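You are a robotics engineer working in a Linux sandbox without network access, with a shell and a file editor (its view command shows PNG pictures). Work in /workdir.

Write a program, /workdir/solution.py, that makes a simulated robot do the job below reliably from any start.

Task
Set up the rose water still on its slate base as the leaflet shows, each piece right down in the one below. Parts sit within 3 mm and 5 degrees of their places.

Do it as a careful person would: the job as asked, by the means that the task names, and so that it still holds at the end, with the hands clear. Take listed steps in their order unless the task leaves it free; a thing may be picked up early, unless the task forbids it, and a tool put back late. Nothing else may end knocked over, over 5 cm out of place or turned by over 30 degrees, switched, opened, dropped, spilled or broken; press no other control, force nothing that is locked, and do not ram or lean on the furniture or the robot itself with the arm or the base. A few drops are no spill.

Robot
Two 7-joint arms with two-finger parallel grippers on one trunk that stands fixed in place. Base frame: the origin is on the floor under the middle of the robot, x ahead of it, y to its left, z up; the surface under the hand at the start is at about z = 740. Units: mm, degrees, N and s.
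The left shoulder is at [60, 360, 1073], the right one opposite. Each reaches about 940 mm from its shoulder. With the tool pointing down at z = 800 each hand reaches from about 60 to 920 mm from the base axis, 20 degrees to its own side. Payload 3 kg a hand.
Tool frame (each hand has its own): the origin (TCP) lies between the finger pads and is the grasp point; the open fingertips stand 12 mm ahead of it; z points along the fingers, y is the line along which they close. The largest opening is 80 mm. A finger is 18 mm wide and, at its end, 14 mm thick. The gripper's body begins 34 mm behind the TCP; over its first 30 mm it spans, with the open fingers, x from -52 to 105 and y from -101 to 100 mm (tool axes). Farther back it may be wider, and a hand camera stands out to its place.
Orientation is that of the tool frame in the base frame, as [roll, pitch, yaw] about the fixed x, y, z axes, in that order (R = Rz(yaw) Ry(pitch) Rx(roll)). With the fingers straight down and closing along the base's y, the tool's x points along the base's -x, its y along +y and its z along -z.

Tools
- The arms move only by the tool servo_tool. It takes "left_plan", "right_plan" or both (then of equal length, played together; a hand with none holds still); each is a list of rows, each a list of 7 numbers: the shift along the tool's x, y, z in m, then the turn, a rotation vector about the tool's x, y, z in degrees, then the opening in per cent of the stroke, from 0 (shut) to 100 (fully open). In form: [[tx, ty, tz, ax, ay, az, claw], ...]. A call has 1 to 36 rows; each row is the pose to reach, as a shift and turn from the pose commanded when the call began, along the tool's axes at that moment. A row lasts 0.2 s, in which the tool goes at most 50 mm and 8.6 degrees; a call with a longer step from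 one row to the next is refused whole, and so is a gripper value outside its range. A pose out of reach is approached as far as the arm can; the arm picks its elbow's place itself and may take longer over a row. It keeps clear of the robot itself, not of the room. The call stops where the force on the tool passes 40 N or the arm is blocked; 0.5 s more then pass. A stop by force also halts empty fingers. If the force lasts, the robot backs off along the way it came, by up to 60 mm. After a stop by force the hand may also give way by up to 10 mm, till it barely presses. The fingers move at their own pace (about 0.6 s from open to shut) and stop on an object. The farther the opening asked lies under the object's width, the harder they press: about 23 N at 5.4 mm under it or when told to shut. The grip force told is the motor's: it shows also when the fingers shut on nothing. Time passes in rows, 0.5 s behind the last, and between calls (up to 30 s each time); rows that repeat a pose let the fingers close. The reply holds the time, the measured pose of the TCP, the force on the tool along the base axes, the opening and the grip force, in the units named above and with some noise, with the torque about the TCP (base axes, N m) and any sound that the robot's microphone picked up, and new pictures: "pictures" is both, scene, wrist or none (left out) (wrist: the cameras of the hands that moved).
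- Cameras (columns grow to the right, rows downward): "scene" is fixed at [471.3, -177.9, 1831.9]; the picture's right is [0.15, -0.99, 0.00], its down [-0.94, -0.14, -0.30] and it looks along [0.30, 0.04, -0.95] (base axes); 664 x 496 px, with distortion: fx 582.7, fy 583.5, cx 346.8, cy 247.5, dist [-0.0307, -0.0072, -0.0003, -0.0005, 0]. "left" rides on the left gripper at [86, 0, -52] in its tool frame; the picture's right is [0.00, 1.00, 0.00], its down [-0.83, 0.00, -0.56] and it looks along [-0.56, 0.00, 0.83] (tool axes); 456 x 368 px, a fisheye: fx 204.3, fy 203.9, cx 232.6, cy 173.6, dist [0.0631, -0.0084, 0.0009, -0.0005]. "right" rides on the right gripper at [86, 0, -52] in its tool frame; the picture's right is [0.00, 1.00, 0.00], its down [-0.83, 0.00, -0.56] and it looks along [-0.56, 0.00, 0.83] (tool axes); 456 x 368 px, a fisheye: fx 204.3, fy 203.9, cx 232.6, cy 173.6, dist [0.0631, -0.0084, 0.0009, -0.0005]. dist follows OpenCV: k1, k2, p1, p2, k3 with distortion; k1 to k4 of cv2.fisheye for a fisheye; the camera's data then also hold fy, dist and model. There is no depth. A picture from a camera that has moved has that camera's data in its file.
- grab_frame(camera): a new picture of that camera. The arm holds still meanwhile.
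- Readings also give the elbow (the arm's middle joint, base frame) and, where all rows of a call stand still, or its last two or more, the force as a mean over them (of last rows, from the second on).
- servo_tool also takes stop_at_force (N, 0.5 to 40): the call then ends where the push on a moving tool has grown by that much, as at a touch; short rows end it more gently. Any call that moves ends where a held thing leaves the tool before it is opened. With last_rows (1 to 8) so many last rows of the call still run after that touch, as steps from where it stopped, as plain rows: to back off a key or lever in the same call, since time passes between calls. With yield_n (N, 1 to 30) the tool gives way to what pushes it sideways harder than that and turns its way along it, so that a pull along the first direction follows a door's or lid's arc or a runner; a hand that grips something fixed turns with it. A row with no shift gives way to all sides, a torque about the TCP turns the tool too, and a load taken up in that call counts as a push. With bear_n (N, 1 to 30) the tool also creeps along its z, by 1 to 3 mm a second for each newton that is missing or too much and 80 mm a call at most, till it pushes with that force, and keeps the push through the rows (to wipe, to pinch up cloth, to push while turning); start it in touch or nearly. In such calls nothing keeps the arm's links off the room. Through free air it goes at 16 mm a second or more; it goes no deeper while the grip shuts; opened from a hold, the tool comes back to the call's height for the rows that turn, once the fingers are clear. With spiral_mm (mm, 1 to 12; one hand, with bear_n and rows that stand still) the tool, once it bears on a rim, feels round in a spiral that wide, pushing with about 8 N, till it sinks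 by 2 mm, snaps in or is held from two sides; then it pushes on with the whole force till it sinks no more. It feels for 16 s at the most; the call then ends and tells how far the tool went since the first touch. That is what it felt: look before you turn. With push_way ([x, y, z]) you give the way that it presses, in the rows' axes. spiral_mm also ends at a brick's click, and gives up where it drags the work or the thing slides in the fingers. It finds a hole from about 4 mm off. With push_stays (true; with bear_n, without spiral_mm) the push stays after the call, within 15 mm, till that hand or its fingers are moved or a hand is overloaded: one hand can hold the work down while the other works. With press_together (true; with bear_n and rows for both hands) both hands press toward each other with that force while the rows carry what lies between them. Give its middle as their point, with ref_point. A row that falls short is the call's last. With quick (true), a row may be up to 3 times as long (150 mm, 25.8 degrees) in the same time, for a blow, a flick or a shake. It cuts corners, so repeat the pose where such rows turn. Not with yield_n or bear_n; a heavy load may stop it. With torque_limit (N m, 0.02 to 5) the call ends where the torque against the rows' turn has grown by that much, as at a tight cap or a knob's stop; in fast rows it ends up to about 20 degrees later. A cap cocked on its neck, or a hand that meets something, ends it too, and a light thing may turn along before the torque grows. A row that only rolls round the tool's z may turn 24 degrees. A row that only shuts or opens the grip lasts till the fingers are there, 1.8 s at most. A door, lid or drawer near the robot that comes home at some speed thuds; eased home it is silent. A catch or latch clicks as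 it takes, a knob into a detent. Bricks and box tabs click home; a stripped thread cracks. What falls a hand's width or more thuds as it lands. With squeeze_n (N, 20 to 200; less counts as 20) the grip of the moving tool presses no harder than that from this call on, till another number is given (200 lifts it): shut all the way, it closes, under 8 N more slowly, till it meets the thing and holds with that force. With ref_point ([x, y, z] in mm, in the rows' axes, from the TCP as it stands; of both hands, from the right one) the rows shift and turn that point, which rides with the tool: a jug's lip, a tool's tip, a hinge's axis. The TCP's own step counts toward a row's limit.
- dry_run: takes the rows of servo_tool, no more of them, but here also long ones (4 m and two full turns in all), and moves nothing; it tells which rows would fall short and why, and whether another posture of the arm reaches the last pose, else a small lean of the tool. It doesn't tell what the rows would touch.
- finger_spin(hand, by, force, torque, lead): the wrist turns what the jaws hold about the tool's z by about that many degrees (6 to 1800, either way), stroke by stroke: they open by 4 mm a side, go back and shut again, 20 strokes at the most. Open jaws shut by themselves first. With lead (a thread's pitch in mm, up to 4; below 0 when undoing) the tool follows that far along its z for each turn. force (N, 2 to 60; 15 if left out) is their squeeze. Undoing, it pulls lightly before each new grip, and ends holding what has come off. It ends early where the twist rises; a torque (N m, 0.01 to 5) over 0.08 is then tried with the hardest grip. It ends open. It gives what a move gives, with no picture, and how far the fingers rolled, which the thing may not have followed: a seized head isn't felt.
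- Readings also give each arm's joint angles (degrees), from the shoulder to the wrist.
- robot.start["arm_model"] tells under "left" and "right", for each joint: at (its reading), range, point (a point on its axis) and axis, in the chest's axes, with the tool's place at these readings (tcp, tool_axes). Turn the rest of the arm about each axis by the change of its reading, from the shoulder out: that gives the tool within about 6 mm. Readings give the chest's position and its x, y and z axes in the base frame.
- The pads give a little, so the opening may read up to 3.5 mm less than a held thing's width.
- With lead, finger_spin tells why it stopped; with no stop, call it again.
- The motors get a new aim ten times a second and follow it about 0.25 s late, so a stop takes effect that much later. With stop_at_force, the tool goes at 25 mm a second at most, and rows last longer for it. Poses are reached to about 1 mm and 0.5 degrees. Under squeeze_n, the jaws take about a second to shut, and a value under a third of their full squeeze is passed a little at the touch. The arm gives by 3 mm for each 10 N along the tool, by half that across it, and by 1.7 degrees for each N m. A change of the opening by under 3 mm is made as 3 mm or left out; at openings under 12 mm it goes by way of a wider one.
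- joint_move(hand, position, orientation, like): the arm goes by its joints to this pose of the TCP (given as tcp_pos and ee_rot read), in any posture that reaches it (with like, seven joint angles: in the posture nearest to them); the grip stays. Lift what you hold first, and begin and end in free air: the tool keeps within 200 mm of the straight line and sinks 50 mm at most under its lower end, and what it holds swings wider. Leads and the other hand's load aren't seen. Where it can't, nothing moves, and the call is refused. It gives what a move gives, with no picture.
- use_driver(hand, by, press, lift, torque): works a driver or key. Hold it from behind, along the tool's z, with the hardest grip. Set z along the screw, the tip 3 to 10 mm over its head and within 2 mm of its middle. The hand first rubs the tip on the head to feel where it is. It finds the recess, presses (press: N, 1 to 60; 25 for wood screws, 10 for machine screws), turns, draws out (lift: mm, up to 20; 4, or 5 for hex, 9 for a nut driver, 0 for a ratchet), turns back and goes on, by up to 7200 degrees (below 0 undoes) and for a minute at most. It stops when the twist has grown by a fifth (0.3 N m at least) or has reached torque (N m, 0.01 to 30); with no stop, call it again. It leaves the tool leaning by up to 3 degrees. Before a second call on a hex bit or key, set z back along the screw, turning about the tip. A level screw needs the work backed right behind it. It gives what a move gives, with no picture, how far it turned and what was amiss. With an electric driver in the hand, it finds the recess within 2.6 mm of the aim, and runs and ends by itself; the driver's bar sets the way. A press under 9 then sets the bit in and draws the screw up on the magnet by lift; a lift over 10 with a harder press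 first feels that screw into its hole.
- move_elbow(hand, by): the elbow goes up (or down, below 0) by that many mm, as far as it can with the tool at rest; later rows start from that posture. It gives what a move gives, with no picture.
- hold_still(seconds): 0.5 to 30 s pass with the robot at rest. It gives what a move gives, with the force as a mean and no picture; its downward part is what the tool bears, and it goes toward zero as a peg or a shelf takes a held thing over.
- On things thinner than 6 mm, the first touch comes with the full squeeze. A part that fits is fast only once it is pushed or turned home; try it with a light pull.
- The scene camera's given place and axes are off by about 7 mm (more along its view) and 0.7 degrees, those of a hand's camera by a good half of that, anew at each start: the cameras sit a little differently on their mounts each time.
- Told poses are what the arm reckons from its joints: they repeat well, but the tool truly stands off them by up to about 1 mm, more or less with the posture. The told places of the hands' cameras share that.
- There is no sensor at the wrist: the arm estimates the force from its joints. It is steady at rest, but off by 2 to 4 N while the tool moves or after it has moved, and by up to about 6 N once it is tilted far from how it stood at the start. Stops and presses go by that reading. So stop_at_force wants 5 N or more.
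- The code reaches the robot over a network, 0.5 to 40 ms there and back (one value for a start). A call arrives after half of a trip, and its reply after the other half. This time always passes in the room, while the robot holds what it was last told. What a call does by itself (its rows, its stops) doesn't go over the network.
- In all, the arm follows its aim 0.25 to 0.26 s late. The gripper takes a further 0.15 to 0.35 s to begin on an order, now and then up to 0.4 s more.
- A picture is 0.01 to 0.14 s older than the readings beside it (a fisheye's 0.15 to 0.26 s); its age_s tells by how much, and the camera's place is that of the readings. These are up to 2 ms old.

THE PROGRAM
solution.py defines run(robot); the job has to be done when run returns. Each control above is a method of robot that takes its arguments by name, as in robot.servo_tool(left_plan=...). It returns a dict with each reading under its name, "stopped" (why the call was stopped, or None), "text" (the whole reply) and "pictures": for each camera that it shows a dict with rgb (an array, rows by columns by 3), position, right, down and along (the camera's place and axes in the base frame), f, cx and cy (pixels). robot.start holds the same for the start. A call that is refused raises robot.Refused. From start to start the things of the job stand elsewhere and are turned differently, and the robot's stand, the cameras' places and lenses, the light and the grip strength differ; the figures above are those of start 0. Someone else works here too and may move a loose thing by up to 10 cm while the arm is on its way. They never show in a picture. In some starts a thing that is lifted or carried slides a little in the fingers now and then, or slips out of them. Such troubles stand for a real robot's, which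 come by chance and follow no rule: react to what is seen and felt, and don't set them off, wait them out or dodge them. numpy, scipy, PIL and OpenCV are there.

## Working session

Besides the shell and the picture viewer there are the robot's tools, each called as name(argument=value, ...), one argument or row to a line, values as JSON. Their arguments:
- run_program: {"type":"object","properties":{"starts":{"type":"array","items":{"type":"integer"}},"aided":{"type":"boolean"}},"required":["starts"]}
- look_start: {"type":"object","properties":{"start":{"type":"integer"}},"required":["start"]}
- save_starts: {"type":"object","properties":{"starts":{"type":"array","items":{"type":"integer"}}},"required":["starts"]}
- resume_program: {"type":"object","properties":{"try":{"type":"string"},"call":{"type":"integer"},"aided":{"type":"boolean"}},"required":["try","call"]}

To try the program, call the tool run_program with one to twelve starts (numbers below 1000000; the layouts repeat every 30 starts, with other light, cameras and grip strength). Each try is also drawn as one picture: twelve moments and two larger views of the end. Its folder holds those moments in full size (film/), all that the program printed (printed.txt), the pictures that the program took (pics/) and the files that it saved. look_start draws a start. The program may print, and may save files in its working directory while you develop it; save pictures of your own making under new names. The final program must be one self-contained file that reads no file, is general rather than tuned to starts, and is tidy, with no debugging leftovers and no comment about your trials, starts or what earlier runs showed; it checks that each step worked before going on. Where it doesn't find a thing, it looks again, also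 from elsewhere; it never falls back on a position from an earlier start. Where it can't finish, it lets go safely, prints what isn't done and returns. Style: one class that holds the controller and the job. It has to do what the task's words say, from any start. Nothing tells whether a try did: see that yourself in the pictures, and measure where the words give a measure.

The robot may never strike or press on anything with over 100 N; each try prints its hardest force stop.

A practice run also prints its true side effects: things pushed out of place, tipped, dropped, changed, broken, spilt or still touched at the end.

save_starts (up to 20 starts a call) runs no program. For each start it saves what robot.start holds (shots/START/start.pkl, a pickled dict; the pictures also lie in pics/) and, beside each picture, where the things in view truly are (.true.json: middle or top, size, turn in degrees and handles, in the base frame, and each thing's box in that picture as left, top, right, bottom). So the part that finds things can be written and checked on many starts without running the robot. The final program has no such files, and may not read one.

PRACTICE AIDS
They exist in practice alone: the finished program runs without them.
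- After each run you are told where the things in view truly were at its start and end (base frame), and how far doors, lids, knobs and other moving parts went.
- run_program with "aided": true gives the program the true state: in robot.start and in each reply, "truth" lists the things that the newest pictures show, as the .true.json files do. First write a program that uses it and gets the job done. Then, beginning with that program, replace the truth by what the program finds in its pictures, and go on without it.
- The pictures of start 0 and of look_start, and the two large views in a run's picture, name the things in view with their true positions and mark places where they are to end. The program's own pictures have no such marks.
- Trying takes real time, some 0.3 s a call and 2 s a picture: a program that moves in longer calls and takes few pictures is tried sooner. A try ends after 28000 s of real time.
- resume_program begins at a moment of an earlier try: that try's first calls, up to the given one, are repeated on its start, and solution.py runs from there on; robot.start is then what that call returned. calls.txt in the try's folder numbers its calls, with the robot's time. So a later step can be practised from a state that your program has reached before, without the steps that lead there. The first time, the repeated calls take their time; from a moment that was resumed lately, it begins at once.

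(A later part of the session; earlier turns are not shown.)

```bash
cd /workdir && cat -n src/5job.py | sed -n 1,290p
```

```text
     1	    # ---------------------------------------------------------------- taking stock
     2	
     3	    def survey(self, height=1000):
     4	        """Pictures of the whole table, by each hand from its own side."""
     5	        views = []
     6	        for hand, side in HANDS.items():
     7	            self.use(hand)
     8	            self.opening[hand] = 80.0
     9	            for x, y in SURVEY:
    10	                if self.travel(hand, (np.array([x, side * y, height], float), tool_axes(0))):
    11	                    views.append(self.look(hand))
    12	        return views
    13	
    14	    def inspect(self, place, hand=None):
    15	        """Close pictures of a place from three sides, by a given hand or by the nearer one."""
    16	        hand, views = hand or ('left' if place[1] > 0 else 'right'), []
    17	        self.use(hand)
    18	        self.opening[hand] = 80.0
    19	        way, lift = (place - self.shoulder[hand]) * (1, 1, 0), max(0, place[2] - TABLE - 60)
    20	        p = self.shoulder[hand] + unit(way) * min(np.linalg.norm(way), 770 - .15 * lift)
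    21	        for yaw in (-75, 0, 75):
    22	            if self.travel(hand, self.facing(hand, (*p[:2], TABLE + 160 + lift), yaw * HANDS[hand])):
    23	                views.append(self.look(hand))
    24	        return views
    25	
    26	    def calibrate(self, hand, views):
    27	        """Measures how the hand's camera sits, from three sides of the slate. Returns the new views."""
    28	        slate = self.things['slate']
    29	        near = self.inspect(slate.p, hand)
    30	        views = near + self.best_views([v for v in views if v.hand == hand], slate, 2)
    31	        self.fit(views, [slate], [], TURNED, (12, 12, 8, 8, 5), mount=self.mount[hand])
    32	        self.things = self.with_slate(slate.p, slate.R)
    33	        self.fit(views, [self.things[n] for n in ('slate', *RINGS)], [], TURNED, (4, 3, 3, 2, 2),
    34	                 mount=self.mount[hand])
    35	        if self.things['slate'].match < .55:
    36	            raise Setback('the slate was not where it had been seen')
    37	        return near
    38	
    39	    def find(self, views, layer, name, stances=None, least=GOOD_MATCH):
    40	        """Enters the thing's best place among the known things, if it is a good one."""
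    41	        self.things.pop(name, None)
    42	        for thing in self.search(views, layer, name, list(self.things.values()), stances):
    43	            if thing.match > least:
    44	                self.things[name] = thing
    45	        return self.things.get(name)
    46	
    47	    def find_fixtures(self, views):
    48	        """Finds the slate and the leaflets, and with the slate's help calibrates the cameras."""
    49	        layer = self.colour_layers(views)
    50	        self.things, self.table_end = {}, self.find_table_end(layer)
    51	        if not self.find(views, layer, 'slate', least=.15):
    52	            raise Setback('the slate was not found')
    53	        for k, leaflet in enumerate(self.search(views, layer, 'leaflet', [], keep=4)):
    54	            if k == 0 or (leaflet.match > .5 and abs(leaflet.p[1] - self.things['leaflet'].p[1]) > 450):
    55	                self.things.setdefault('leaflet' if k == 0 else 'other leaflet', leaflet)
    56	        views = views + [view for hand in ('right', 'left') for view in self.calibrate(hand, views)]
    57	        for leaflet in (t for t in self.things.values() if t.name == 'leaflet'):
    58	            self.settle(self.best_views(views, leaflet), leaflet, [], 9)
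    59	        return views
    60	
    61	    def still_there(self, views, name, least=SURE_MATCH):
    62	        """Tells whether a known thing shows where it stood."""
    63	        if name not in self.things:
    64	            return False
    65	        trial = self.copy(self.things[name])
    66	        self.settle(self.best_views(views, trial), trial, [t for t in self.things.values() if t.name != name], 4)
    67	        self.note('there', trial, self.things[name])
    68	        return trial.match * self.trust(trial, views) > least
    69	
    70	    def check_still(self, views, layer):
    71	        """Follows the slate if it was moved, and strikes off the seated parts that are gone."""
    72	        before = self.things['slate']
    73	        if not self.still_there(views, 'slate'):
    74	            stances = [(TABLE, turn('z', a) @ before.R) for a in range(-80, 81, 5)]
    75	            for slate in self.search(views, layer, 'slate', [], stances):
    76	                if slate.match > GOOD_MATCH:
    77	                    swing = slate.R @ before.R.T
    78	                    for thing in [self.things[name] for name in (*RINGS, *self.seated)]:
    79	                        thing.p, thing.R = slate.p + swing @ (thing.p - before.p), swing @ thing.R
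    80	                    self.things['slate'] = slate
    81	        for stack in STACKS:
    82	            for name in (name for name in reversed(stack) if name in self.seated):
    83	                middle, least = self.centre(self.things[name]), least_match(name)
    84	                if self.still_there(views, name, least) or self.still_there(self.inspect(middle), name, least):
    85	                    break
    86	                self.seated.remove(name)
    87	                self.last_places[name] = middle
    88	
    89	    def find_at_seat(self, views, name):
    90	        """Looks for a part that stands in its seat, or askew on it."""
    91	        if name not in self.phantoms() or not all(seat in RINGS or seat in self.seated for seat in seats_of(name)):
    92	            return False
    93	        target, others = self.seat_pose(name, self.things), [t for t in self.things.values() if t.name != name]
    94	        views = self.best_views(views + self.inspect(self.centre(target)), target, 4)
    95	        if name == 'pipe':
    96	            part = self.pipe_pose(views, target, others)
    97	        else:
    98	            trials = [self.thing(name, target.p + share * PARTS[name].depth * UP) for share in (0, .5, 1)]
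    99	            part = self.best_pose(views, trials, others, 4)
   100	        part.match *= self.trust(part, views)
   101	        self.note('atseat', part, target)
   102	        if part.match > SURE_MATCH:
   103	            self.things[name] = target if self.agree(part, target, 3, 3) else part
   104	            self.things[name].match = part.match
   105	        return part.match > SURE_MATCH
   106	
   107	    def find_block(self, views, layer):
   108	        cooler = self.things.get('coil cooler')
   109	        if not cooler or abs(cooler.p[2] - TABLE - COOLER_IN_BLOCK) > 1:
   110	            return self.find(views, layer, 'cooler block')
   111	        trials = [self.thing('cooler block', (*cooler.p[:2], TABLE), turn('z', a)) for a in range(0, 90, 10)]
   112	        for trial in trials:
   113	            self.fit(self.best_views(views, trial), [trial], [cooler], (1, 1, 0, 0, 0, 10))
   114	        self.things['cooler block'] = max(trials, key=lambda t: t.match)
   115	        return self.things['cooler block']
   116	
   117	    def find_loose_things(self, views, layer):
   118	        """Looks for all that is neither seated nor still where it stood. Returns the names of these."""
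   119	        settled = self.seated | (ORNAMENTS & self.things.keys())
   120	        lost = {name: self.things.get(name) for name in FINDING_ORDER
   121	                if name not in settled and (name in self.last_places or not self.still_there(views, name))}
   122	        self.things = {name: thing for name, thing in self.things.items() if name not in lost}
   123	        for name, before in lost.items():
   124	            if name == 'cooler block':
   125	                found = self.find_block(views, layer)
   126	            elif self.find_at_seat(views, name) or name == 'pipe' and name in self.last_places:
   127	                continue
   128	            else:
   129	                found = self.find(views, layer, name, least={'rose': .2, 'pipe': SURE_MATCH}.get(name, GOOD_MATCH))
   130	            if found and name == 'pipe':
   131	                self.things['pipe rest'] = self.thing('pipe rest', found.p - PIPE_IN_REST * UP, found.R)
   132	            if before and not found and name not in PARTS:
   133	                self.things[name] = before
   134	            if found: self.note('found', found)
   135	        return list(lost)
   136	
   137	    def find_fallen(self, views, layer, name):
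   138	        """Looks closely for a part that does not clearly stand upright, in all ways that it can lie."""
   139	        standing = self.things.pop(name, None)
   140	        if standing and standing.match > SURE_MATCH + .05:
   141	            self.things[name] = standing
   142	            return
   143	        others, looked, found = list(self.things.values()), [], []
   144	        guesses = self.search_fallen(views, layer, name, others) + ([standing] if standing else [])
   145	        places = [self.centre(t) for t in sorted(guesses, key=lambda t: -t.match) if t.match > FAINT_MATCH]
   146	        places.insert(1, self.last_places.get(name))
   147	        for place in places:
   148	            if place is not None and all(np.linalg.norm((place - other)[:2]) > 60 for other in looked):
   149	                looked.append(place)
   150	                near = self.inspect(np.r_[place[:2], TABLE]) or views
   151	                found += self.search_fallen(near, self.colour_layers(near), name, others, place)
   152	                for trial in found[-3:]: self.note('close', trial)
   153	                if any(t.match > SURE_MATCH + .05 for t in found):
   154	                    break
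   155	        best = max(found, key=lambda t: t.match, default=None)
   156	        if best and best.match > max(GOOD_MATCH, least_match(name)):
   157	            self.things[name] = best
   158	            self.note('fallen', best)
   159	
   160	    def take_stock(self, attempt):
   161	        """Looks over the table and finds everything on it."""
   162	        for hand in HANDS if attempt else ():
   163	            self.park(hand)
   164	        views = self.survey(1000 - 45 * (attempt % 3))
   165	        if not self.calibrated:
   166	            views = self.find_fixtures(views)
   167	            self.calibrated = True
   168	        layer = self.colour_layers(views)
   169	        self.check_still(views, layer)
   170	        for name in self.find_loose_things(views, layer):
   171	            if attempt and name in PARTS:
   172	                self.find_fallen(views, layer, name)
   173	        missing = [name for name in PARTS if name not in self.things]
   174	        if missing:
   175	            raise Setback('not found: ' + ', '.join(missing))
   176	
   177	    # ---------------------------------------------------------------- handling
   178	
   179	    def agree(self, thing, other, distance, tilt):
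   180	        """Tells whether two poses of a thing lie within so many mm and degrees."""
   181	        return (np.linalg.norm(self.centre(thing) - self.centre(other)) < distance
   182	                and thing.R[:, 2] @ other.R[:, 2] > np.cos(np.radians(tilt)))
   183	
   184	    def reach_for(self, plan):
   185	        """Brings the open fingers round the part, after a look from above. Returns that view."""
   186	        hand, part, tool, planned = plan.hand, plan.part, plan.take, self.copy(plan.part)
   187	        self.use(hand)
   188	        self.opening[hand] = plan.width + FINGER_PLAY
   189	        self.go(hand, tool)
   190	        view = self.look(hand)
   191	        self.settle([view], part, self.scenery(), 8)
   192	        self.note('hover', part, planned)
   193	        if part.match < GOOD_MATCH:
   194	            part.p, part.R = planned.p, planned.R
   195	            self.misses.append(planned)
   196	            raise Moved(f'the {part.name} is not where it was')
   197	        p, R = carried(tool, planned, part)
   198	        near = backed_off((p, R))
   199	        above = np.r_[near[0][:2], self.pose(hand)[0][2]], R
   200	        rows = self.spaced([self.pose(hand), above], 8) + self.spaced([above, near, (p, R)], 4)
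   201	        if not self.servo(hand, rows, stop_at_force=8) and np.linalg.norm(self.pose(hand)[0] - p) > 2:
   202	            if not self.shift(hand, p - self.pose(hand)[0], 1.5, stop_at_force=8):
   203	                self.shift(hand, 60 * UP, 10)
   204	                raise Setback(f'the hand met something on its way down to the {part.name}')
   205	        if part.name == 'pipe' and has_fallen(part) and not self.shift(hand, -8 * UP, 1, stop_at_force=5):
   206	            self.shift(hand, UP, 1)
   207	        return view
   208	
   209	    def take(self, plan):
   210	        """Grips the part with the tool pose planned for it, and measures how it sits in the fingers.
   211	
   212	        The fingers centre a standing part, so its picture also tells how far the camera sits to one side.
   213	        """
   214	        hand, part = plan.hand, plan.part
   215	        point = (plan.take[0] - part.p) @ part.R
   216	        views = [self.reach_for(plan), self.look(hand)]
   217	        trial = self.copy(part)
   218	        self.settle(views[1:], trial, [t for t in self.scenery() if t is not part], 6)
   219	        self.note('low', trial, part)
   220	        if trial.match < FAINT_MATCH:
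   221	            self.shift(hand, 60 * UP, 10)
   222	            raise Moved(f'the {part.name} was gone when the fingers came down')
   223	        planned = self.copy(part)  # dev
   224	        mount = self.mount[hand] if is_upright(part) else None
   225	        if is_upright(part):
   226	            self.fit(views, [part], self.scenery(), STANDING, (6, 5, 4, 3, 2, 2), mount=mount, mount_slack=MOUNT_PLACE)
   227	        self.set_jaws(hand, 0, squeeze_n=GRIPS[part.name].squeeze)
   228	        if abs(self.gap(hand) - plan.width + 1) > 4:
   229	            self.set_jaws(hand, plan.width + FINGER_PLAY + 6)
   230	            self.shift(hand, 60 * UP, 10)
   231	            raise Setback(f'the fingers did not close on the {part.name}')
   232	        p, R = self.pose(hand)
   233	        part.p = part.p + R[:, 1] * ((p - part.p - part.R @ point) @ R[:, 1])
   234	        self.fit([self.look(hand)], [part], self.scenery(), GRIPPED, (6, 5, 4, 3, 2, 2), frame=(p, R),
   235	                 mount=mount, mount_slack=MOUNT_SIDE)
   236	        self.note('grip', part, planned)
   237	        self.hold(hand, part)
   238	        self.origin = self.copy(part), self.pose(hand)
   239	        self.last_places.pop(part.name, None)
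   240	
   241	    def hand_over(self, plan, via):
   242	        """Holds the pipe out by its leg, and lets the other hand take it by its slope."""
   243	        giver, taker, pipe, receipt = plan.hand, plan.onward.hand, plan.part, plan.onward
   244	        self.go(giver, plan.put, via)
   245	        self.opening[taker] = 40.0
   246	        p, R = carried(receipt.take, receipt.part, pipe)
   247	        self.go(taker, (p - 100 * R[:, 2], R))
   248	        for back in (35, 0):
   249	            self.measure_load([self.look(giver), self.look(taker)], widely=True)
   250	            p, R = carried(receipt.take, receipt.part, pipe)
   251	            self.servo(taker, self.spaced([self.pose(taker), (p - back * R[:, 2], R)], 4), stop_at_force=8)
   252	        self.set_jaws(taker, 0, squeeze_n=GRIPS['pipe'].squeeze)
   253	        caught = abs(self.gap(taker) - receipt.width + 1) < 4
   254	        if caught:
   255	            self.hold(taker, pipe)
   256	            spot = (self.free_spots(pipe, self.scenery()) or [self.centre(self.origin[0])])[0]
   257	            place = self.laid('pipe', spot, self.seat_pose('pipe', self.things).R)
   258	            self.origin = place, self.tool_for(place, 0)
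   259	        idle = giver if caught else taker
   260	        self.set_jaws(idle, 60)
   261	        self.shift(idle, -80 * self.pose(idle)[1][:, 2], 10)
   262	        self.measure_load([self.look(hand) for hand in (OTHER_HAND[idle], idle)], widely=True)
   263	        self.park(idle)
   264	        if not caught:
   265	            raise Setback('the second hand missed the pipe')
   266	
   267	    def let_go(self, hand):
   268	        width, self.held = self.gap(hand), None
   269	        self.set_jaws(hand, width + FINGER_PLAY + 1)
   270	        p, R = backed_off(self.pose(hand))
   271	        self.servo(hand, self.spaced([self.pose(hand), (p, R), (p + 25 * UP, R)], 10))
   272	
   273	    def measure_load(self, views, widely=False):
   274	        """Measures how the part sits in the fingers now; it may have slid down or tipped in them.
   275	
   276	        Widely, it also allows for a pipe that has rolled in them.
   277	        """
   278	        hand, part = self.held.hand, self.held.part
   279	        (p, R), (taken, (p0, R0)) = self.pose(hand), self.origin
   280	        gripped = self.thing(part.name, p + R @ R0.T @ (taken.p - p0), R @ R0.T @ taken.R)
   281	        least, best = least_match(part.name), None
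   282	        guesses = [self.copy(part)] + ([self.trace_held_pipe(views)] if widely else [])
   283	        for tilt in (0, 7, -7, 15, -15, 25, -25):
   284	            swing = spin(tilt * R[:, 1])
   285	            trials = [self.thing(part.name, p + swing @ (gripped.p - p) - drop * UP, swing @ gripped.R)
   286	                      for drop in range(0, 25, 3)]
   287	            for trial in trials if part.name == 'pipe' else ():
   288	                self.slide(views[-1:], trial, [], 12, 1.5, trial.R.T[:1])
   289	            for trial in trials + guesses * (tilt == 0):
   290	                self.fit(views, [trial], [], IN_HAND, (5, 3, 2, 2), frame=(p, R))
```

```bash
cd /workdir && cat -n src/5job.py | sed -n 291,563p
```

```text
   291	                change = min(np.linalg.norm(self.centre(trial) - self.centre(t)) + angle_between(trial.R, t.R)
   292	                             for t in (gripped, part))
   293	                trial.cost = (.001 if widely else .004) * change - trial.match
   294	                best = cheapest([best, trial])
   295	            if -best.cost > least + .12:
   296	                break
   297	        self.note('load', best, part)
   298	        if -best.cost > least - .02:
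   299	            part.p, part.R = best.p, best.R
   300	            self.hold(hand, part)
   301	
   302	    def measure_seat(self, name, views):
   303	        """Measures the piece, or for the pipe the two pieces, that the part goes into."""
   304	        for seat in (self.things[n] for n in seats_of(name)):
   305	            trial = self.copy(seat)
   306	            self.settle(views, trial, [t for t in self.things.values() if t is not seat], 4)
   307	            self.note('seat', trial, seat)
   308	            if trial.match < least_match(seat.name):
   309	                raise Moved(f'the {seat.name} is not where it was')
   310	            seat.p = trial.p
   311	
   312	    def post_watcher(self, hand, thing):
   313	        """Sets the hand where its camera sees the thing's flat side."""
   314	        middle = self.centre(thing)
   315	        yaws = [bearing(middle - self.shoulder[hand]) - HANDS[hand] * a for a in (0, 20, 40)]
   316	        for yaw in sorted(yaws, key=lambda a: max(.6, abs(turn('z', a)[:, 0] @ thing.R[:, 0]))):
   317	            self.opening[hand] = 80.0
   318	            if self.travel(hand, (middle - 290 * turn('z', yaw)[:, 0] + 50 * UP, tool_axes(yaw, 24))):
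   319	                return
   320	        raise Setback(f'the {hand} hand found no place to watch from')
   321	
   322	    def watch(self, hand):
   323	        """A picture by the watching hand, lined up with the parts of the still as they were measured."""
   324	        view, still = self.look(hand), [self.things[name] for name in PARTS if name in self.seated]
   325	        view.mount = view.mount.copy()
   326	        self.fit([view], still[2:], still, FIXED, (4, 3, 2, 2), mount=view.mount)
   327	        self.note('watch %s' % (view.mount - self.mount[hand]).round(1))
   328	        return view
   329	
   330	    def tool_for(self, target, lift):
   331	        """The tool pose that holds the load in line with the target, so far above it."""
   332	        part, (p, R) = self.held.part, self.pose(self.held.hand)
   333	        if part.shape.round:
   334	            swing = np.degrees(np.cross(part.R[:, 2], target.R[:, 2]))
   335	        else:
   336	            swing = Rotation.from_matrix(target.R @ part.R.T).as_rotvec(degrees=True)
   337	        swing = spin(swing * (np.linalg.norm(swing) > .5))
   338	        return target.p + lift * UP + swing @ (p - part.p), swing @ R
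   339	
   340	    def bring(self, target, lift):
   341	        hand = self.held.hand
   342	        goal = self.tool_for(target, lift)
   343	        over = np.r_[goal[0][:2], max(goal[0][2], self.pose(hand)[0][2])], goal[1]
   344	        self.servo(hand, self.spaced([self.pose(hand), over], 8) + self.spaced([over, goal], 4), stop_at_force=8)
   345	
   346	    def press_down(self, target, force=6):
   347	        """Lowers the load till it bears on something. Returns how far it then stands above the target."""
   348	        part = self.held.part
   349	        self.shift(self.held.hand, target.p - 6 * UP - part.p, 1, stop_at_force=force)
   350	        return part.p[2] - target.p[2]
   351	
   352	    def centring(self, target):
   353	        """A shift within a joint's play toward the stack's axis, so that the joints' offsets do not add up."""
   354	        for ring, stack in zip(RINGS, STACKS):
   355	            if target.name in stack:
   356	                drift = (self.things[ring].p - target.p) * (1, 1, 0)
   357	                return unit(drift) * min(.5 * np.linalg.norm(drift), .6) * (target.name != 'pipe')
   358	
   359	    def insert(self, plan, via):
   360	        """Carries the held part to its seat and sets it right down in it."""
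   361	        hand, part, tool = plan.hand, plan.part, plan.put
   362	        name, depth, side_views = part.name, PARTS[part.name].depth, []
   363	        across = 62 * tool[1][:, 1] * (1, 1, 0)
   364	        for side in sorted((across, -across), key=lambda way: way @ (tool[0] - (via or plan.take)[0])):
   365	            if self.travel(hand, (tool[0] + side + (depth + 30) * UP, tool[1]), via):
   366	                side_views.append(self.look(hand))
   367	                via = None
   368	        self.go(hand, (tool[0] + (depth + 24) * UP, tool[1]))
   369	        if name == 'pipe':
   370	            self.post_watcher(OTHER_HAND[hand], part)
   371	        for count, nudge in enumerate(NUDGES):
   372	            views = [self.look(hand)]
   373	            if name == 'pipe':
   374	                self.measure_seat(name, side_views + views)
   375	                self.measure_load(views + [self.watch(OTHER_HAND[hand])], widely=count > 1)
   376	            else:
   377	                self.measure_load(views)
   378	                self.measure_seat(name, side_views + views)
   379	            target = self.seat_pose(name, self.things)
   380	            target.p += turn('z', bearing(-tool[1][:, 0])) @ (*nudge, 0) if count else self.centring(target)
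   381	            self.bring(target, depth + 5)
   382	            short = self.press_down(target)
   383	            self.note('press', part, target)
   384	            if 1.5 < short and abs(short - depth) > 2:
   385	                short = self.press_down(target, 10)
   386	                self.note('press2', part, target)
   387	            if name == 'pipe' and short < 3.5:
   388	                self.measure_load([self.look(hand), self.watch(OTHER_HAND[hand])])
   389	                short = np.linalg.norm(part.p - target.p) if self.agree(part, target, 3.5, 3) else depth / 2
   390	            if short < -4:
   391	                raise Setback(f'the {name} met no seat')
   392	            if short < min(3.5, depth / 2):
   393	                self.pressed_home.append(name)
   394	                return
   395	            self.shift(hand, max(8, depth + 14 - short) * UP, 4)
   396	        raise Setback(f'the {name} did not go into its seat')
   397	
   398	    def sits_right(self, part, hand):
   399	        """Tells whether a part that was let go stands upright where it was pressed home."""
   400	        views, others = [self.look(hand)], [t for t in self.scenery() if t is not part]
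   401	        target, trial = self.seat_pose(part.name, self.things), self.copy(part)
   402	        if part.name == 'pipe':
   403	            views.append(self.watch(OTHER_HAND[hand]))
   404	            trial = self.pipe_pose(views, part, others)
   405	        else:
   406	            self.fit(views, [trial], others, LOOSE, (6, 4, 3, 2, 2))
   407	        self.note('placed', trial, target)
   408	        ray = unit(self.centre(target) - views[-1].p)
   409	        trial.p -= ray * np.clip((self.centre(trial) - self.centre(target)) @ ray, -4, 4)
   410	        part.p, part.R = np.r_[part.p[:2], target.p[2]], target.R
   411	        doubt = 1 + .5 * (self.pressed_home.count(part.name) - 1)
   412	        return trial.match > least_match(part.name) and self.agree(trial, target, 3.5 * doubt, 4.5 * doubt)
   413	
   414	    @contextmanager
   415	    def trying(self, hand, tool):
   416	        """Makes later plans shun a hold with which the enclosed steps fail."""
   417	        try:
   418	            yield
   419	        except Moved:
   420	            raise
   421	        except Setback:
   422	            self.failed_holds[hand].append(tool)
   423	            raise
   424	
   425	    def transfer(self, plan):
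   426	        """Takes a part and puts it in its seat or, if the plan has a target, on the table there."""
   427	        hand, part, via = plan.hand, plan.part, self.plan_via(plan)
   428	        swing = plan.put[1] @ plan.take[1].T
   429	        released = self.thing(part.name, plan.put[0] + swing @ (part.p - plan.take[0]), swing @ part.R)
   430	        self.note('plan', part, plan)
   431	        with self.trying(hand, plan.take):
   432	            self.take(plan)
   433	            self.seated.discard(part.name)
   434	            self.shift(hand, 16 * UP, 4)
   435	        if plan.onward:
   436	            with self.trying(hand, plan.put):
   437	                self.hand_over(plan, via)
   438	            plan, hand, via = plan.onward, plan.onward.hand, None
   439	            plan.part = part
   440	        with self.trying(hand, plan.put):
   441	            if plan.target:
   442	                self.go(hand, (plan.put[0] + 24 * UP, plan.put[1]), via)
   443	                self.set_down(released)
   444	                part.p, part.R = plan.target.p, plan.target.R
   445	                return
   446	            self.insert(plan, via)
   447	        self.let_go(hand)
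   448	        if not self.sits_right(part, hand):
   449	            del self.things[part.name]
   450	            self.last_places[part.name] = self.centre(part)
   451	            raise Setback(f'the {part.name} does not sit right')
   452	        self.seated.add(part.name)
   453	
   454	    def set_down(self, place):
   455	        """Lets the held part down at a place close below it."""
   456	        hand, part = self.held.hand, self.held.part
   457	        if part.shape.round:
   458	            self.measure_load([self.look(hand)])
   459	        self.bring(place, 16)
   460	        if self.press_down(place) > 3:
   461	            self.press_down(place, 10)
   462	        self.let_go(hand)
   463	        part.p[2], part.R = place.p[2], place.R
   464	        self.last_places[part.name] = self.centre(part)
   465	
   466	    def shift_slate(self, plan):
   467	        """Draws the slate a little nearer by its large ring."""
   468	        hand = plan.hand
   469	        self.take(plan)
   470	        self.held, start = None, self.pose(hand)
   471	        goal = start[0] + plan.put[0] - plan.take[0], plan.put[1]
   472	        self.servo(hand, self.spaced([start, goal], 3), stop_at_force=25)
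   473	        self.let_go(hand)
   474	        view, trials = self.look(hand), []
   475	        ring = plan.target.p + plan.target.R @ RINGS['large ring']
   476	        for angle in range(-24, 25, 3):
   477	            R = turn('z', angle) @ self.things['slate'].R
   478	            trials.append(self.thing('slate', ring - R @ RINGS['large ring'], R))
   479	            self.settle([view], trials[-1], [], 8)
   480	        slate = max(trials, key=lambda t: t.match)
   481	        self.note('shift', slate, plan.target)
   482	        self.things = self.with_slate(slate.p, slate.R)
   483	
   484	    # ---------------------------------------------------------------- the job
   485	
   486	    def remaining(self):
   487	        return [name for name in PARTS if name not in self.seated]
   488	
   489	    def make_ready(self, name):
   490	        """Moves things till the part can go straight to its seat. Returns the plan for that."""
   491	        for _ in range(9):
   492	            plan = self.plan_next(name)
   493	            if not plan:
   494	                break
   495	            if not plan.target:
   496	                return plan
   497	            self.transfer(plan)
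   498	        self.misses.append(self.things[name])
   499	        raise Setback(f'no way was found to move the {name}')
   500	
   501	    def build(self):
   502	        if not self.seated and not self.slate_shifted:
   503	            plan = self.plan_slate_shift()
   504	            if plan:
   505	                self.slate_shifted = True
   506	                self.shift_slate(plan)
   507	        for name in self.remaining()[1:]:
   508	            plan = self.plan_part(name)
   509	            if plan and plan.target:
   510	                self.transfer(plan)
   511	        for _ in range(2 * len(PARTS)):
   512	            if not self.remaining():
   513	                return
   514	            name = self.remaining()[0]
   515	            plan = self.make_ready(name)
   516	            if name == self.remaining()[0]:
   517	                self.transfer(plan)
   518	        raise Setback('the parts keep getting in each other\'s way')
   519	
   520	    def free_hands(self):
   521	        """Puts a held part back where it came from, and opens fingers that have lost theirs."""
   522	        if self.held:
   523	            place, (p, R) = self.origin
   524	            if self.held.part.name == 'pipe':
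   525	                self.use(self.held.hand)
   526	            self.go(self.held.hand, (p + 40 * UP, R))
   527	            self.set_down(place)
   528	        for hand in HANDS:
   529	            if self.opening[hand] == 0:
   530	                self.shift(hand, 30 * UP, 10)
   531	                self.opening[hand] = 80.0
   532	
   533	    def retire(self):
   534	        """Lets go of what is still held, on whatever lies below it if need be, and takes the hands clear."""
   535	        with suppress(Setback, self.robot.Refused):
   536	            self.free_hands()
   537	        with suppress(Setback, self.robot.Refused):
   538	            if self.held:
   539	                hand = self.held.hand
   540	                self.shift(hand, (TABLE - self.pose(hand)[0][2]) * UP, 4, stop_at_force=6)
   541	                self.let_go(hand)
   542	        for hand in HANDS:
   543	            with suppress(Setback, self.robot.Refused):
   544	                self.park(hand)
   545	
   546	    def run(self):
   547	        """Builds the still, and takes stock anew after each setback for as long as that leads to a new grip."""
   548	        fruitless = 0
   549	        for attempt in range(MOST_ATTEMPTS):
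   550	            last_grip = self.origin
   551	            try:
   552	                self.free_hands()
   553	                self.take_stock(attempt)
   554	                self.build()
   555	                break
   556	            except (Setback, self.robot.Refused) as setback:
   557	                print(f'Setback: {setback}.')
   558	                self.note(str(setback))
   559	            fruitless = fruitless + 1 if self.origin is last_grip else 0
   560	            if fruitless == MOST_FRUITLESS:
   561	                break
   562	        self.retire()
   563	        print(f'Not done: {", ".join(self.remaining())}.' if self.remaining() else 'The still is set up.')
```

```bash
cd /workdir && cat -n src/3plan.py | sed -n 1,260p
```

```text
     1	    # ---------------------------------------------------------------- planning
     2	
     3	    def posture(self, hand, p, R):
     4	        """The arm with its elbow up, for rows of tool poses: its joints' places and its leeway."""
     5	        shoulder, z = self.shoulder[hand], R[..., 2]
     6	        flange = p - HAND_LENGTH * z
     7	        out = unit((flange - shoulder) * (1, 1, 0))
     8	        left = np.cross(UP, out)
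     9	        aside = (z * left).sum(-1, keepdims=True)
    10	        back = unit(np.cross(left, z))
    11	        offset = unit(back + .45 * aside * np.cross(z, back))
    12	        wrist = flange + WRIST_OFFSET * offset
    13	        length = np.linalg.norm(wrist - shoulder, axis=-1)
    14	        bend = np.arccos(np.clip((FOREARM ** 2 + length ** 2 - UPPER_ARM ** 2) / (2 * FOREARM * length), -1, 1))
    15	        dip = np.arcsin((shoulder[2] - wrist[..., 2]) / length) + bend
    16	        forearm = np.cos(dip)[..., None] * out - np.sin(dip)[..., None] * UP
    17	        pitch = np.degrees(np.arctan2(-z[..., 2], (z * out).sum(-1)) - dip) - 12
    18	        roll = np.degrees(np.arctan2(-(R[..., 0] * left).sum(-1), (R[..., 0] * back).sum(-1)))
    19	        middle = -45 * HANDS[hand]
    20	        roll = (roll - middle + 180) % 360 - 180
    21	        sideways = np.abs(np.degrees(np.arcsin(aside[..., 0])))
    22	        spare = UPPER_ARM + FOREARM - length
    23	        return Record(wrist=wrist, hinge=np.cross(z, offset), forearm=forearm, spare=spare, sideways=sideways,
    24	                      elbow=wrist - FOREARM * forearm - 280 * aside * left,
    25	                      yaw=roll + middle + bearing(out),
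    26	                      fine=(spare > 4 + .3 * np.maximum(sideways - 17, 0)) & (pitch > -22)
    27	                      & (np.abs(roll) < 154 - sideways) & (sideways < MOST_SIDEWAYS))
    28	
    29	    @staticmethod
    30	    def finger_boxes(gap):
    31	        return [(-10, 10, *sorted((side * gap / 2, side * (gap / 2 + thick))), z0, z1)
    32	                for side in (-1, 1) for thick, z0, z1 in ((15, -8, 12), (27, -34, -14))]
    33	
    34	    def body_points(self, hand, p, R, gap, load=None):
    35	        """Points on the underside of hand, load, wrist, forearm and elbow for rows of tool poses."""
    36	        fingers = [box_skin(box, 7) for box in self.finger_boxes(gap)]
    37	        local = np.vstack([self.hand_skin] + fingers + ([] if load is None else [load]))
    38	        arm = self.posture(hand, p, R)
    39	        balls = [arm.wrist + side * arm.hinge - back * arm.forearm
    40	                 for side, back in ((0, 0), (40, 0), (80, 0), (70, 70), (50, 140), (10, 200), (0, 270))]
    41	        return np.concatenate([p[:, None] + local @ R.transpose(0, 2, 1)]
    42	                              + [ball[:, None] + self.ball_skin for ball in balls + [arm.elbow]], 1)
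    43	
    44	    def height_map(self, things):
    45	        heights = np.full(MAP_SIZE, TABLE, np.float32)
    46	        for thing in things:
    47	            points = thing.shape.skin @ thing.R.T + thing.p
    48	            np.maximum.at(heights, self.map_cells(points), points[:, 2])
    49	        heights[:, :max(0, int((self.table_end - 10 - MAP_ORIGIN[1]) / MAP_STEP))] = 2000
    50	        return heights
    51	
    52	    @staticmethod
    53	    def map_cells(points):
    54	        return tuple(np.clip(np.int32((points[..., k] - MAP_ORIGIN[k]) / MAP_STEP + .5), 0, MAP_SIZE[k] - 1)
    55	                     for k in (0, 1))
    56	
    57	    @staticmethod
    58	    def widened(heights, margin):
    59	        size = 2 * int(margin / MAP_STEP) + 1
    60	        return cv2.dilate(heights, cv2.getStructuringElement(cv2.MORPH_ELLIPSE, (size, size)))
    61	
    62	    def grown(self, heights, margin):
    63	        heights = self.widened(heights, margin)
    64	        return heights + np.where(heights > TABLE + 30, margin, 1)
    65	
    66	    def grasp(self, name, p, R, width, cost, kinds):
    67	        """A tool pose in the part's frame, with the uses that it suits. None if the hand would touch the part."""
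    68	        skin = (self.shapes[name].skin - p) @ R
    69	        for box in np.array(HAND_BOXES + ([] if 'plain' in kinds else self.finger_boxes(width + 6))):
    70	            if ((skin > box[::2] - 1) & (skin < box[1::2] + 1)).all(1).any():
    71	                return None
    72	        usual = {'usual'} if 'plain' in kinds and tilt_of(-R) < USUAL_LEAN else set()
    73	        return Record(p=p, R=R, width=width, lean=tilt_of(-R), cost=cost, kinds={'any', *kinds, *usual})
    74	
    75	    @staticmethod
    76	    def fingertip_reach(R, way):
    77	        """How far the fingertips' corners stand out from the TCP in a given way."""
    78	        return 12 * abs(R[:, 2] @ way) + 9 * abs(R[:, 0] @ way)
    79	
    80	    def round_grasps(self, name):
    81	        """Grasps across a round part, at each of its heights and with all leans from its axis.
    82	
    83	        For a part at the limit of the arm's reach there are also some with only the pads' front corners on it.
    84	        """
    85	        grasps = []
    86	        for rank, (height, width) in enumerate(GRIPS[name].usual + GRIPS[name].further):
    87	            for lean in sorted(range(-174, 181, 6), key=abs):
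    88	                R, plain = tool_axes(0, lean), rank < len(GRIPS[name].usual)
    89	                back = max(0, self.fingertip_reach(R, UP) - 12) * UP if plain else -4 * R[:, 2]
    90	                grasps.append(self.grasp(name, height * UP + back, R, width, 2 * rank, ['plain'] * plain))
    91	                if plain and 36 <= abs(lean) <= 54:
    92	                    ahead = unit(R[:, 2] * (1, 1, 0))
    93	                    p = (height + 1) * UP - (self.fingertip_reach(R, ahead) - CORNER_OVERLAP) * ahead
    94	                    grasps.append(self.grasp(name, p, R, width, 3 * RELAY_COST, []))
    95	        return list(filter(None, grasps))
    96	
    97	    def pipe_grasps(self):
    98	        """Grasps on the pipe: from above on its slope, and from either side for when it has fallen."""
    99	        grasps, (point, way) = [], PIPE_SLOPE
   100	        for offset, yaw, lean, roll in product((0, 24, -32), (0, 180), range(-32, 33, 8), range(-30, 31, 6)):
   101	            R = spin(roll * way) @ tool_axes(yaw, lean)
   102	            p = point + offset * way + max(0, self.fingertip_reach(R, UP) - 12) * UP
   103	            kinds = [] if offset else ['plain'] + ['taking'] * (roll == 0 and abs(lean) < 20)
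   104	            grasps.append(self.grasp('pipe', p, R, 8, abs(offset) / 8, kinds))
   105	        places = [LONG_LEG, SHORT_LEG] + [(point + 4 * UP + offset * way, way) for offset in (-38, -18, 0, 22, 44)]
   106	        for place, side, end, lean, roll in product(places, (-1, 1), (-1, 1), (0, -20, 20), (0, -25, 25)):
   107	            x, z = end * place[1], spin(roll * place[1]) @ (0, side, 0)
   108	            R = np.c_[x, np.cross(z, x), z] @ turn('y', lean)
   109	            for cost, depth in ((0, 6), (1, 1), (4, -4)):
   110	                grasps.append(self.grasp('pipe', place[0] - (self.fingertip_reach(R, z) - depth) * z, R, 8,
   111	                                         cost + (abs(lean) + abs(roll)) / 10,
   112	                                         ['giving'] * (place is LONG_LEG and end > 0)))
   113	        return list(filter(None, grasps))
   114	
   115	    @staticmethod
   116	    def eased(name, grasp):
   117	        """The grasp as it stands when the part is let go while still tipped on the edge of its foot."""
   118	        side = np.sign(grasp.R[0, 2])
   119	        edge = np.array([side * SHAPES[name]['rims'][0][0], 0, 0])
   120	        tip = turn('y', side * np.clip(grasp.lean - 26, 0, TILTS[name].settling))
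   121	        return Record(p=edge + tip @ (grasp.p - edge), R=tip @ grasp.R, width=grasp.width)
   122	
   123	    def holds(self, hand, part, grasps, maps):
   124	        """Tool poses that hold the part where it is, by grasp and by turn about its axis, with costs."""
   125	        turns = np.array([part.R @ turn('z', a) for a in (range(0, 360, 12) if part.shape.round else (0,))])
   126	        p, R = part.p + np.array([turns @ g.p for g in grasps]), np.array([turns @ g.R for g in grasps])
   127	        low, high = self.posture(hand, p, R), self.posture(hand, p + 60 * UP, R)
   128	        cost = 3 * ramp(np.minimum(low.spare, high.spare), 25, 0) ** 2 + (low.sideways / 14) ** 2
   129	        cost += (tilt_of(-R) / 20) ** 2 + .3 * ramp(np.abs(low.yaw + 45 * HANDS[hand]), 60, 160)
   130	        cost[~(low.fine & high.fine & (tilt_of(-R) < STEEPEST))] = np.inf
   131	        if part.shape.round:
   132	            cost[np.abs(R[..., 2, 1]) > np.sin(np.radians(MOST_ROLL))] = np.inf
   133	        failures = sum((np.linalg.norm(p - p0, axis=-1) < 30) & ((R * R0).sum((-2, -1)) > 2.8)
   134	                       for p0, R0 in self.failed_holds[hand])
   135	        cost += np.where(failures > 2, np.inf, 8 * failures)
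   136	        widths = np.array([[g.width] for g in grasps])
   137	        for width in set(widths.ravel()):
   138	            fine = np.isfinite(cost) & (widths == width)
   139	            points = self.body_points(hand, p[fine], R[fine], width + FINGER_PLAY)
   140	            cells = self.map_cells(points)
   141	            for heights, penalty in maps:
   142	                cost[fine] += np.where((points[..., 2] < heights[cells]).any(1), penalty, 0)
   143	        return p, R, cost, low.yaw
   144	
   145	    def obstacle_maps(self, part, things):
   146	        """Height maps with growing margins around all but what the part stands in, each with a penalty."""
   147	        others = [t for t in things if t.name != part.name]
   148	        span = 0 if has_fallen(part) else 75 if part.name == 'pipe' else 10
   149	        below = [t for t in others if t.name in ('slate', 'pipe rest', 'cooler block', *RINGS, *PARTS)
   150	                 and np.linalg.norm((t.p - part.p)[:2]) < span]
   151	        heights = self.height_map([t for t in others if not any(t is b for b in below)])
   152	        return [(self.grown(heights, margin), penalty)
   153	                for margin, penalty in ((2, np.inf), (4, 20), (8, 5), (14, 2), (22, .7))]
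   154	
   155	    def takes(self, part, things, kind='usual', hands=HANDS):
   156	        """For each hand that can get at the part: the grasps of a kind that it can use, and their holds."""
   157	        grasps, takes = [g for g in self.part_grasps[part.name] if kind in g.kinds], {}
   158	        maps = self.obstacle_maps(part, things)
   159	        for hand in hands:
   160	            holds = self.holds(hand, part, grasps, maps)
   161	            usable = np.flatnonzero(np.isfinite(holds[2]).any(1))
   162	            if len(usable):
   163	                takes[hand] = [grasps[k] for k in usable], [values[usable] for values in holds]
   164	        return takes
   165	
   166	    def plan_transfer(self, part, target, things, check_route=True, takes=None):
   167	        """The cheapest way for one hand to take the part and put it at the target, or None."""
   168	        maps, options = self.obstacle_maps(target, things), []
   169	        righting = has_fallen(part) and is_upright(target)
   170	        for hand, (grasps, (p0, R0, cost0, yaw0)) in (self.takes(part, things) if takes is None else takes).items():
   171	            puts = [self.eased(part.name, g) for g in grasps] if righting else grasps
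   172	            p1, R1, cost1, yaw1 = self.holds(hand, target, puts, maps)
   173	            for k, grasp in enumerate(grasps):
   174	                swing = np.abs(yaw0[k][:, None] - yaw1[k])
   175	                cost = grasp.cost + cost0[k][:, None] + cost1[k] + swing / 200
   176	                if not has_fallen(part):
   177	                    cost += (grasp.lean / 14) ** 2 * ramp(swing, 60, 150)
   178	                i, j = np.unravel_index(cost.argmin(), cost.shape)
   179	                if np.isfinite(cost[i, j]):
   180	                    options.append(Record(hand=hand, cost=cost[i, j], part=part, target=None, onward=None,
   181	                                          width=grasp.width, take=(p0[k, i], R0[k, i]), put=(p1[k, j], R1[k, j])))
   182	        if not (options and check_route):
   183	            return cheapest(options)
   184	        heights = self.headroom([t for t in things if t.name != part.name])
   185	        for option in sorted(options, key=lambda o: o.cost)[:12]:
   186	            if self.route(option.hand, option.take, option.put, heights, option.width,
   187	                          self.load_points(part, option.take)):
   188	                return option
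   189	        return None
   190	
   191	    @staticmethod
   192	    def load_points(part, tool):
   193	        return (part.shape.skin[::7] @ part.R.T + part.p - tool[0]) @ tool[1]
   194	
   195	    def blend(self, hand, start, goal):
   196	        """Poses from start to goal, turning the way round that the wrist can go."""
   197	        (p0, R0), (p1, R1) = start, goal
   198	        swing = self.posture(hand, p1, R1).yaw - self.posture(hand, p0, R0).yaw
   199	        swing += np.degrees(Rotation.from_matrix(R1 @ (turn('z', swing) @ R0).T).as_rotvec()[2])
   200	        rest = Rotation.from_matrix((turn('z', swing) @ R0).T @ R1).as_rotvec(degrees=True)
   201	        count = int(max(np.linalg.norm((p1 - p0)[:2]) / 14, (abs(swing) + np.linalg.norm(rest)) / 4)) + 1
   202	        return [(p0 + t * (p1 - p0), turn('z', t * swing) @ R0 @ spin(t * rest))
   203	                for t in np.linspace(0, 1, count + 1)]
   204	
   205	    def headroom(self, things):
   206	        return self.widened(self.height_map(things), 18) + CARRY_CLEARANCE
   207	
   208	    def route(self, hand, start, goal, heights, gap, load=None, via=None):
   209	        """The lowest poses from above start to above goal that stay over a height map, or None."""
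   210	        if load is None:
   211	            heights = np.maximum(heights, TABLE + EMPTY_HEIGHT)
   212	
   213	        def drawn_in(pose, radius):
   214	            p, R = pose
   215	            way = (p - self.shoulder[hand]) * (1, 1, 0)
   216	            if load is None:
   217	                R = tool_axes(self.posture(hand, p, R).yaw)
   218	            return p - unit(way) * max(0, np.linalg.norm(way) - radius), R
   219	
   220	        detours = [[]] + [[drawn_in(start, radius), drawn_in(goal, radius)] for radius in (740, 680, 620)]
   221	        for detour in ([[via]] if via else []) + detours:
   222	            stops = [start] + detour + [goal]
   223	            p, R = (np.array(v) for v in zip(*[pose for a, b in zip(stops, stops[1:])
   224	                                               for pose in self.blend(hand, a, b)]))
   225	            for _ in range(2):
   226	                points = self.body_points(hand, p, R, gap, load)
   227	                need = p[:, 2] + (heights[self.map_cells(points)] - points[..., 2]).max(1)
   228	                need[[0, -1]] = np.maximum(need[[0, -1]], (start[0][2], goal[0][2]))
   229	                need = ndimage.maximum_filter1d(need, 5)
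   230	                need = ndimage.grey_closing(np.pad(need, 99), 99 if load is None else 5)[99:-99]
   231	                climb = 20 if load is None else 45
   232	                p[:, 2] = (need - climb * np.abs(np.subtract.outer(*[np.arange(len(p))] * 2))).max(1)
   233	            moved = np.linalg.norm((p - start[0])[:, :2], axis=1) > 20
   234	            moved |= np.array([angle_between(r, start[1]) > 10 for r in R])
   235	            moved[-1] = True
   236	            if p[:, 2].max() < 1250 and self.posture(hand, p, R).fine[moved].all():
   237	                return list(zip(p, R))
   238	        return None
   239	
   240	    def plan_via(self, plan):
   241	        """A pose to carry a part by, so that it stays low over open table and clear of the table's edge, or None."""
   242	        others = [t for t in self.things.values() if t is not plan.part]
   243	        heights, room = self.headroom(others), self.room_map(others)
   244	        load, (take, put) = self.load_points(plan.part, plan.take), (plan.take, plan.put)
   245	        options = []
   246	        for via in [None] + [(put[0] + distance * turn('z', way)[:, 0], put[1])
   247	                             for distance in (120, 165) for way in range(100, 261, 20)]:
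   248	            poses = self.route(plan.hand, take, put, heights, plan.width, load, via)
   249	            if poses:
   250	                p = np.array([take[0]] + [p for p, _ in poses])
   251	                fall = np.clip(p[:, 2] - take[0][2], 0, 120) / 40
   252	                harm = 1 + 3 * ramp(p[:, 0], 750, 850) + 3 * ramp(p[:, 0], 640, 560)
   253	                harm += ramp(room[self.map_cells(p)], 80, 30)
   254	                steps = np.linalg.norm(np.diff(p, axis=0), axis=1)
   255	                options.append(Record(via=via, cost=(fall * harm + .2)[1:] @ steps))
   256	        return cheapest(options).via if options else None
   257	
   258	    def seat_pose(self, name, things):
   259	        """The part as it is to sit in the piece below it."""
   260	        seat = things[PARTS[name].seat]
```

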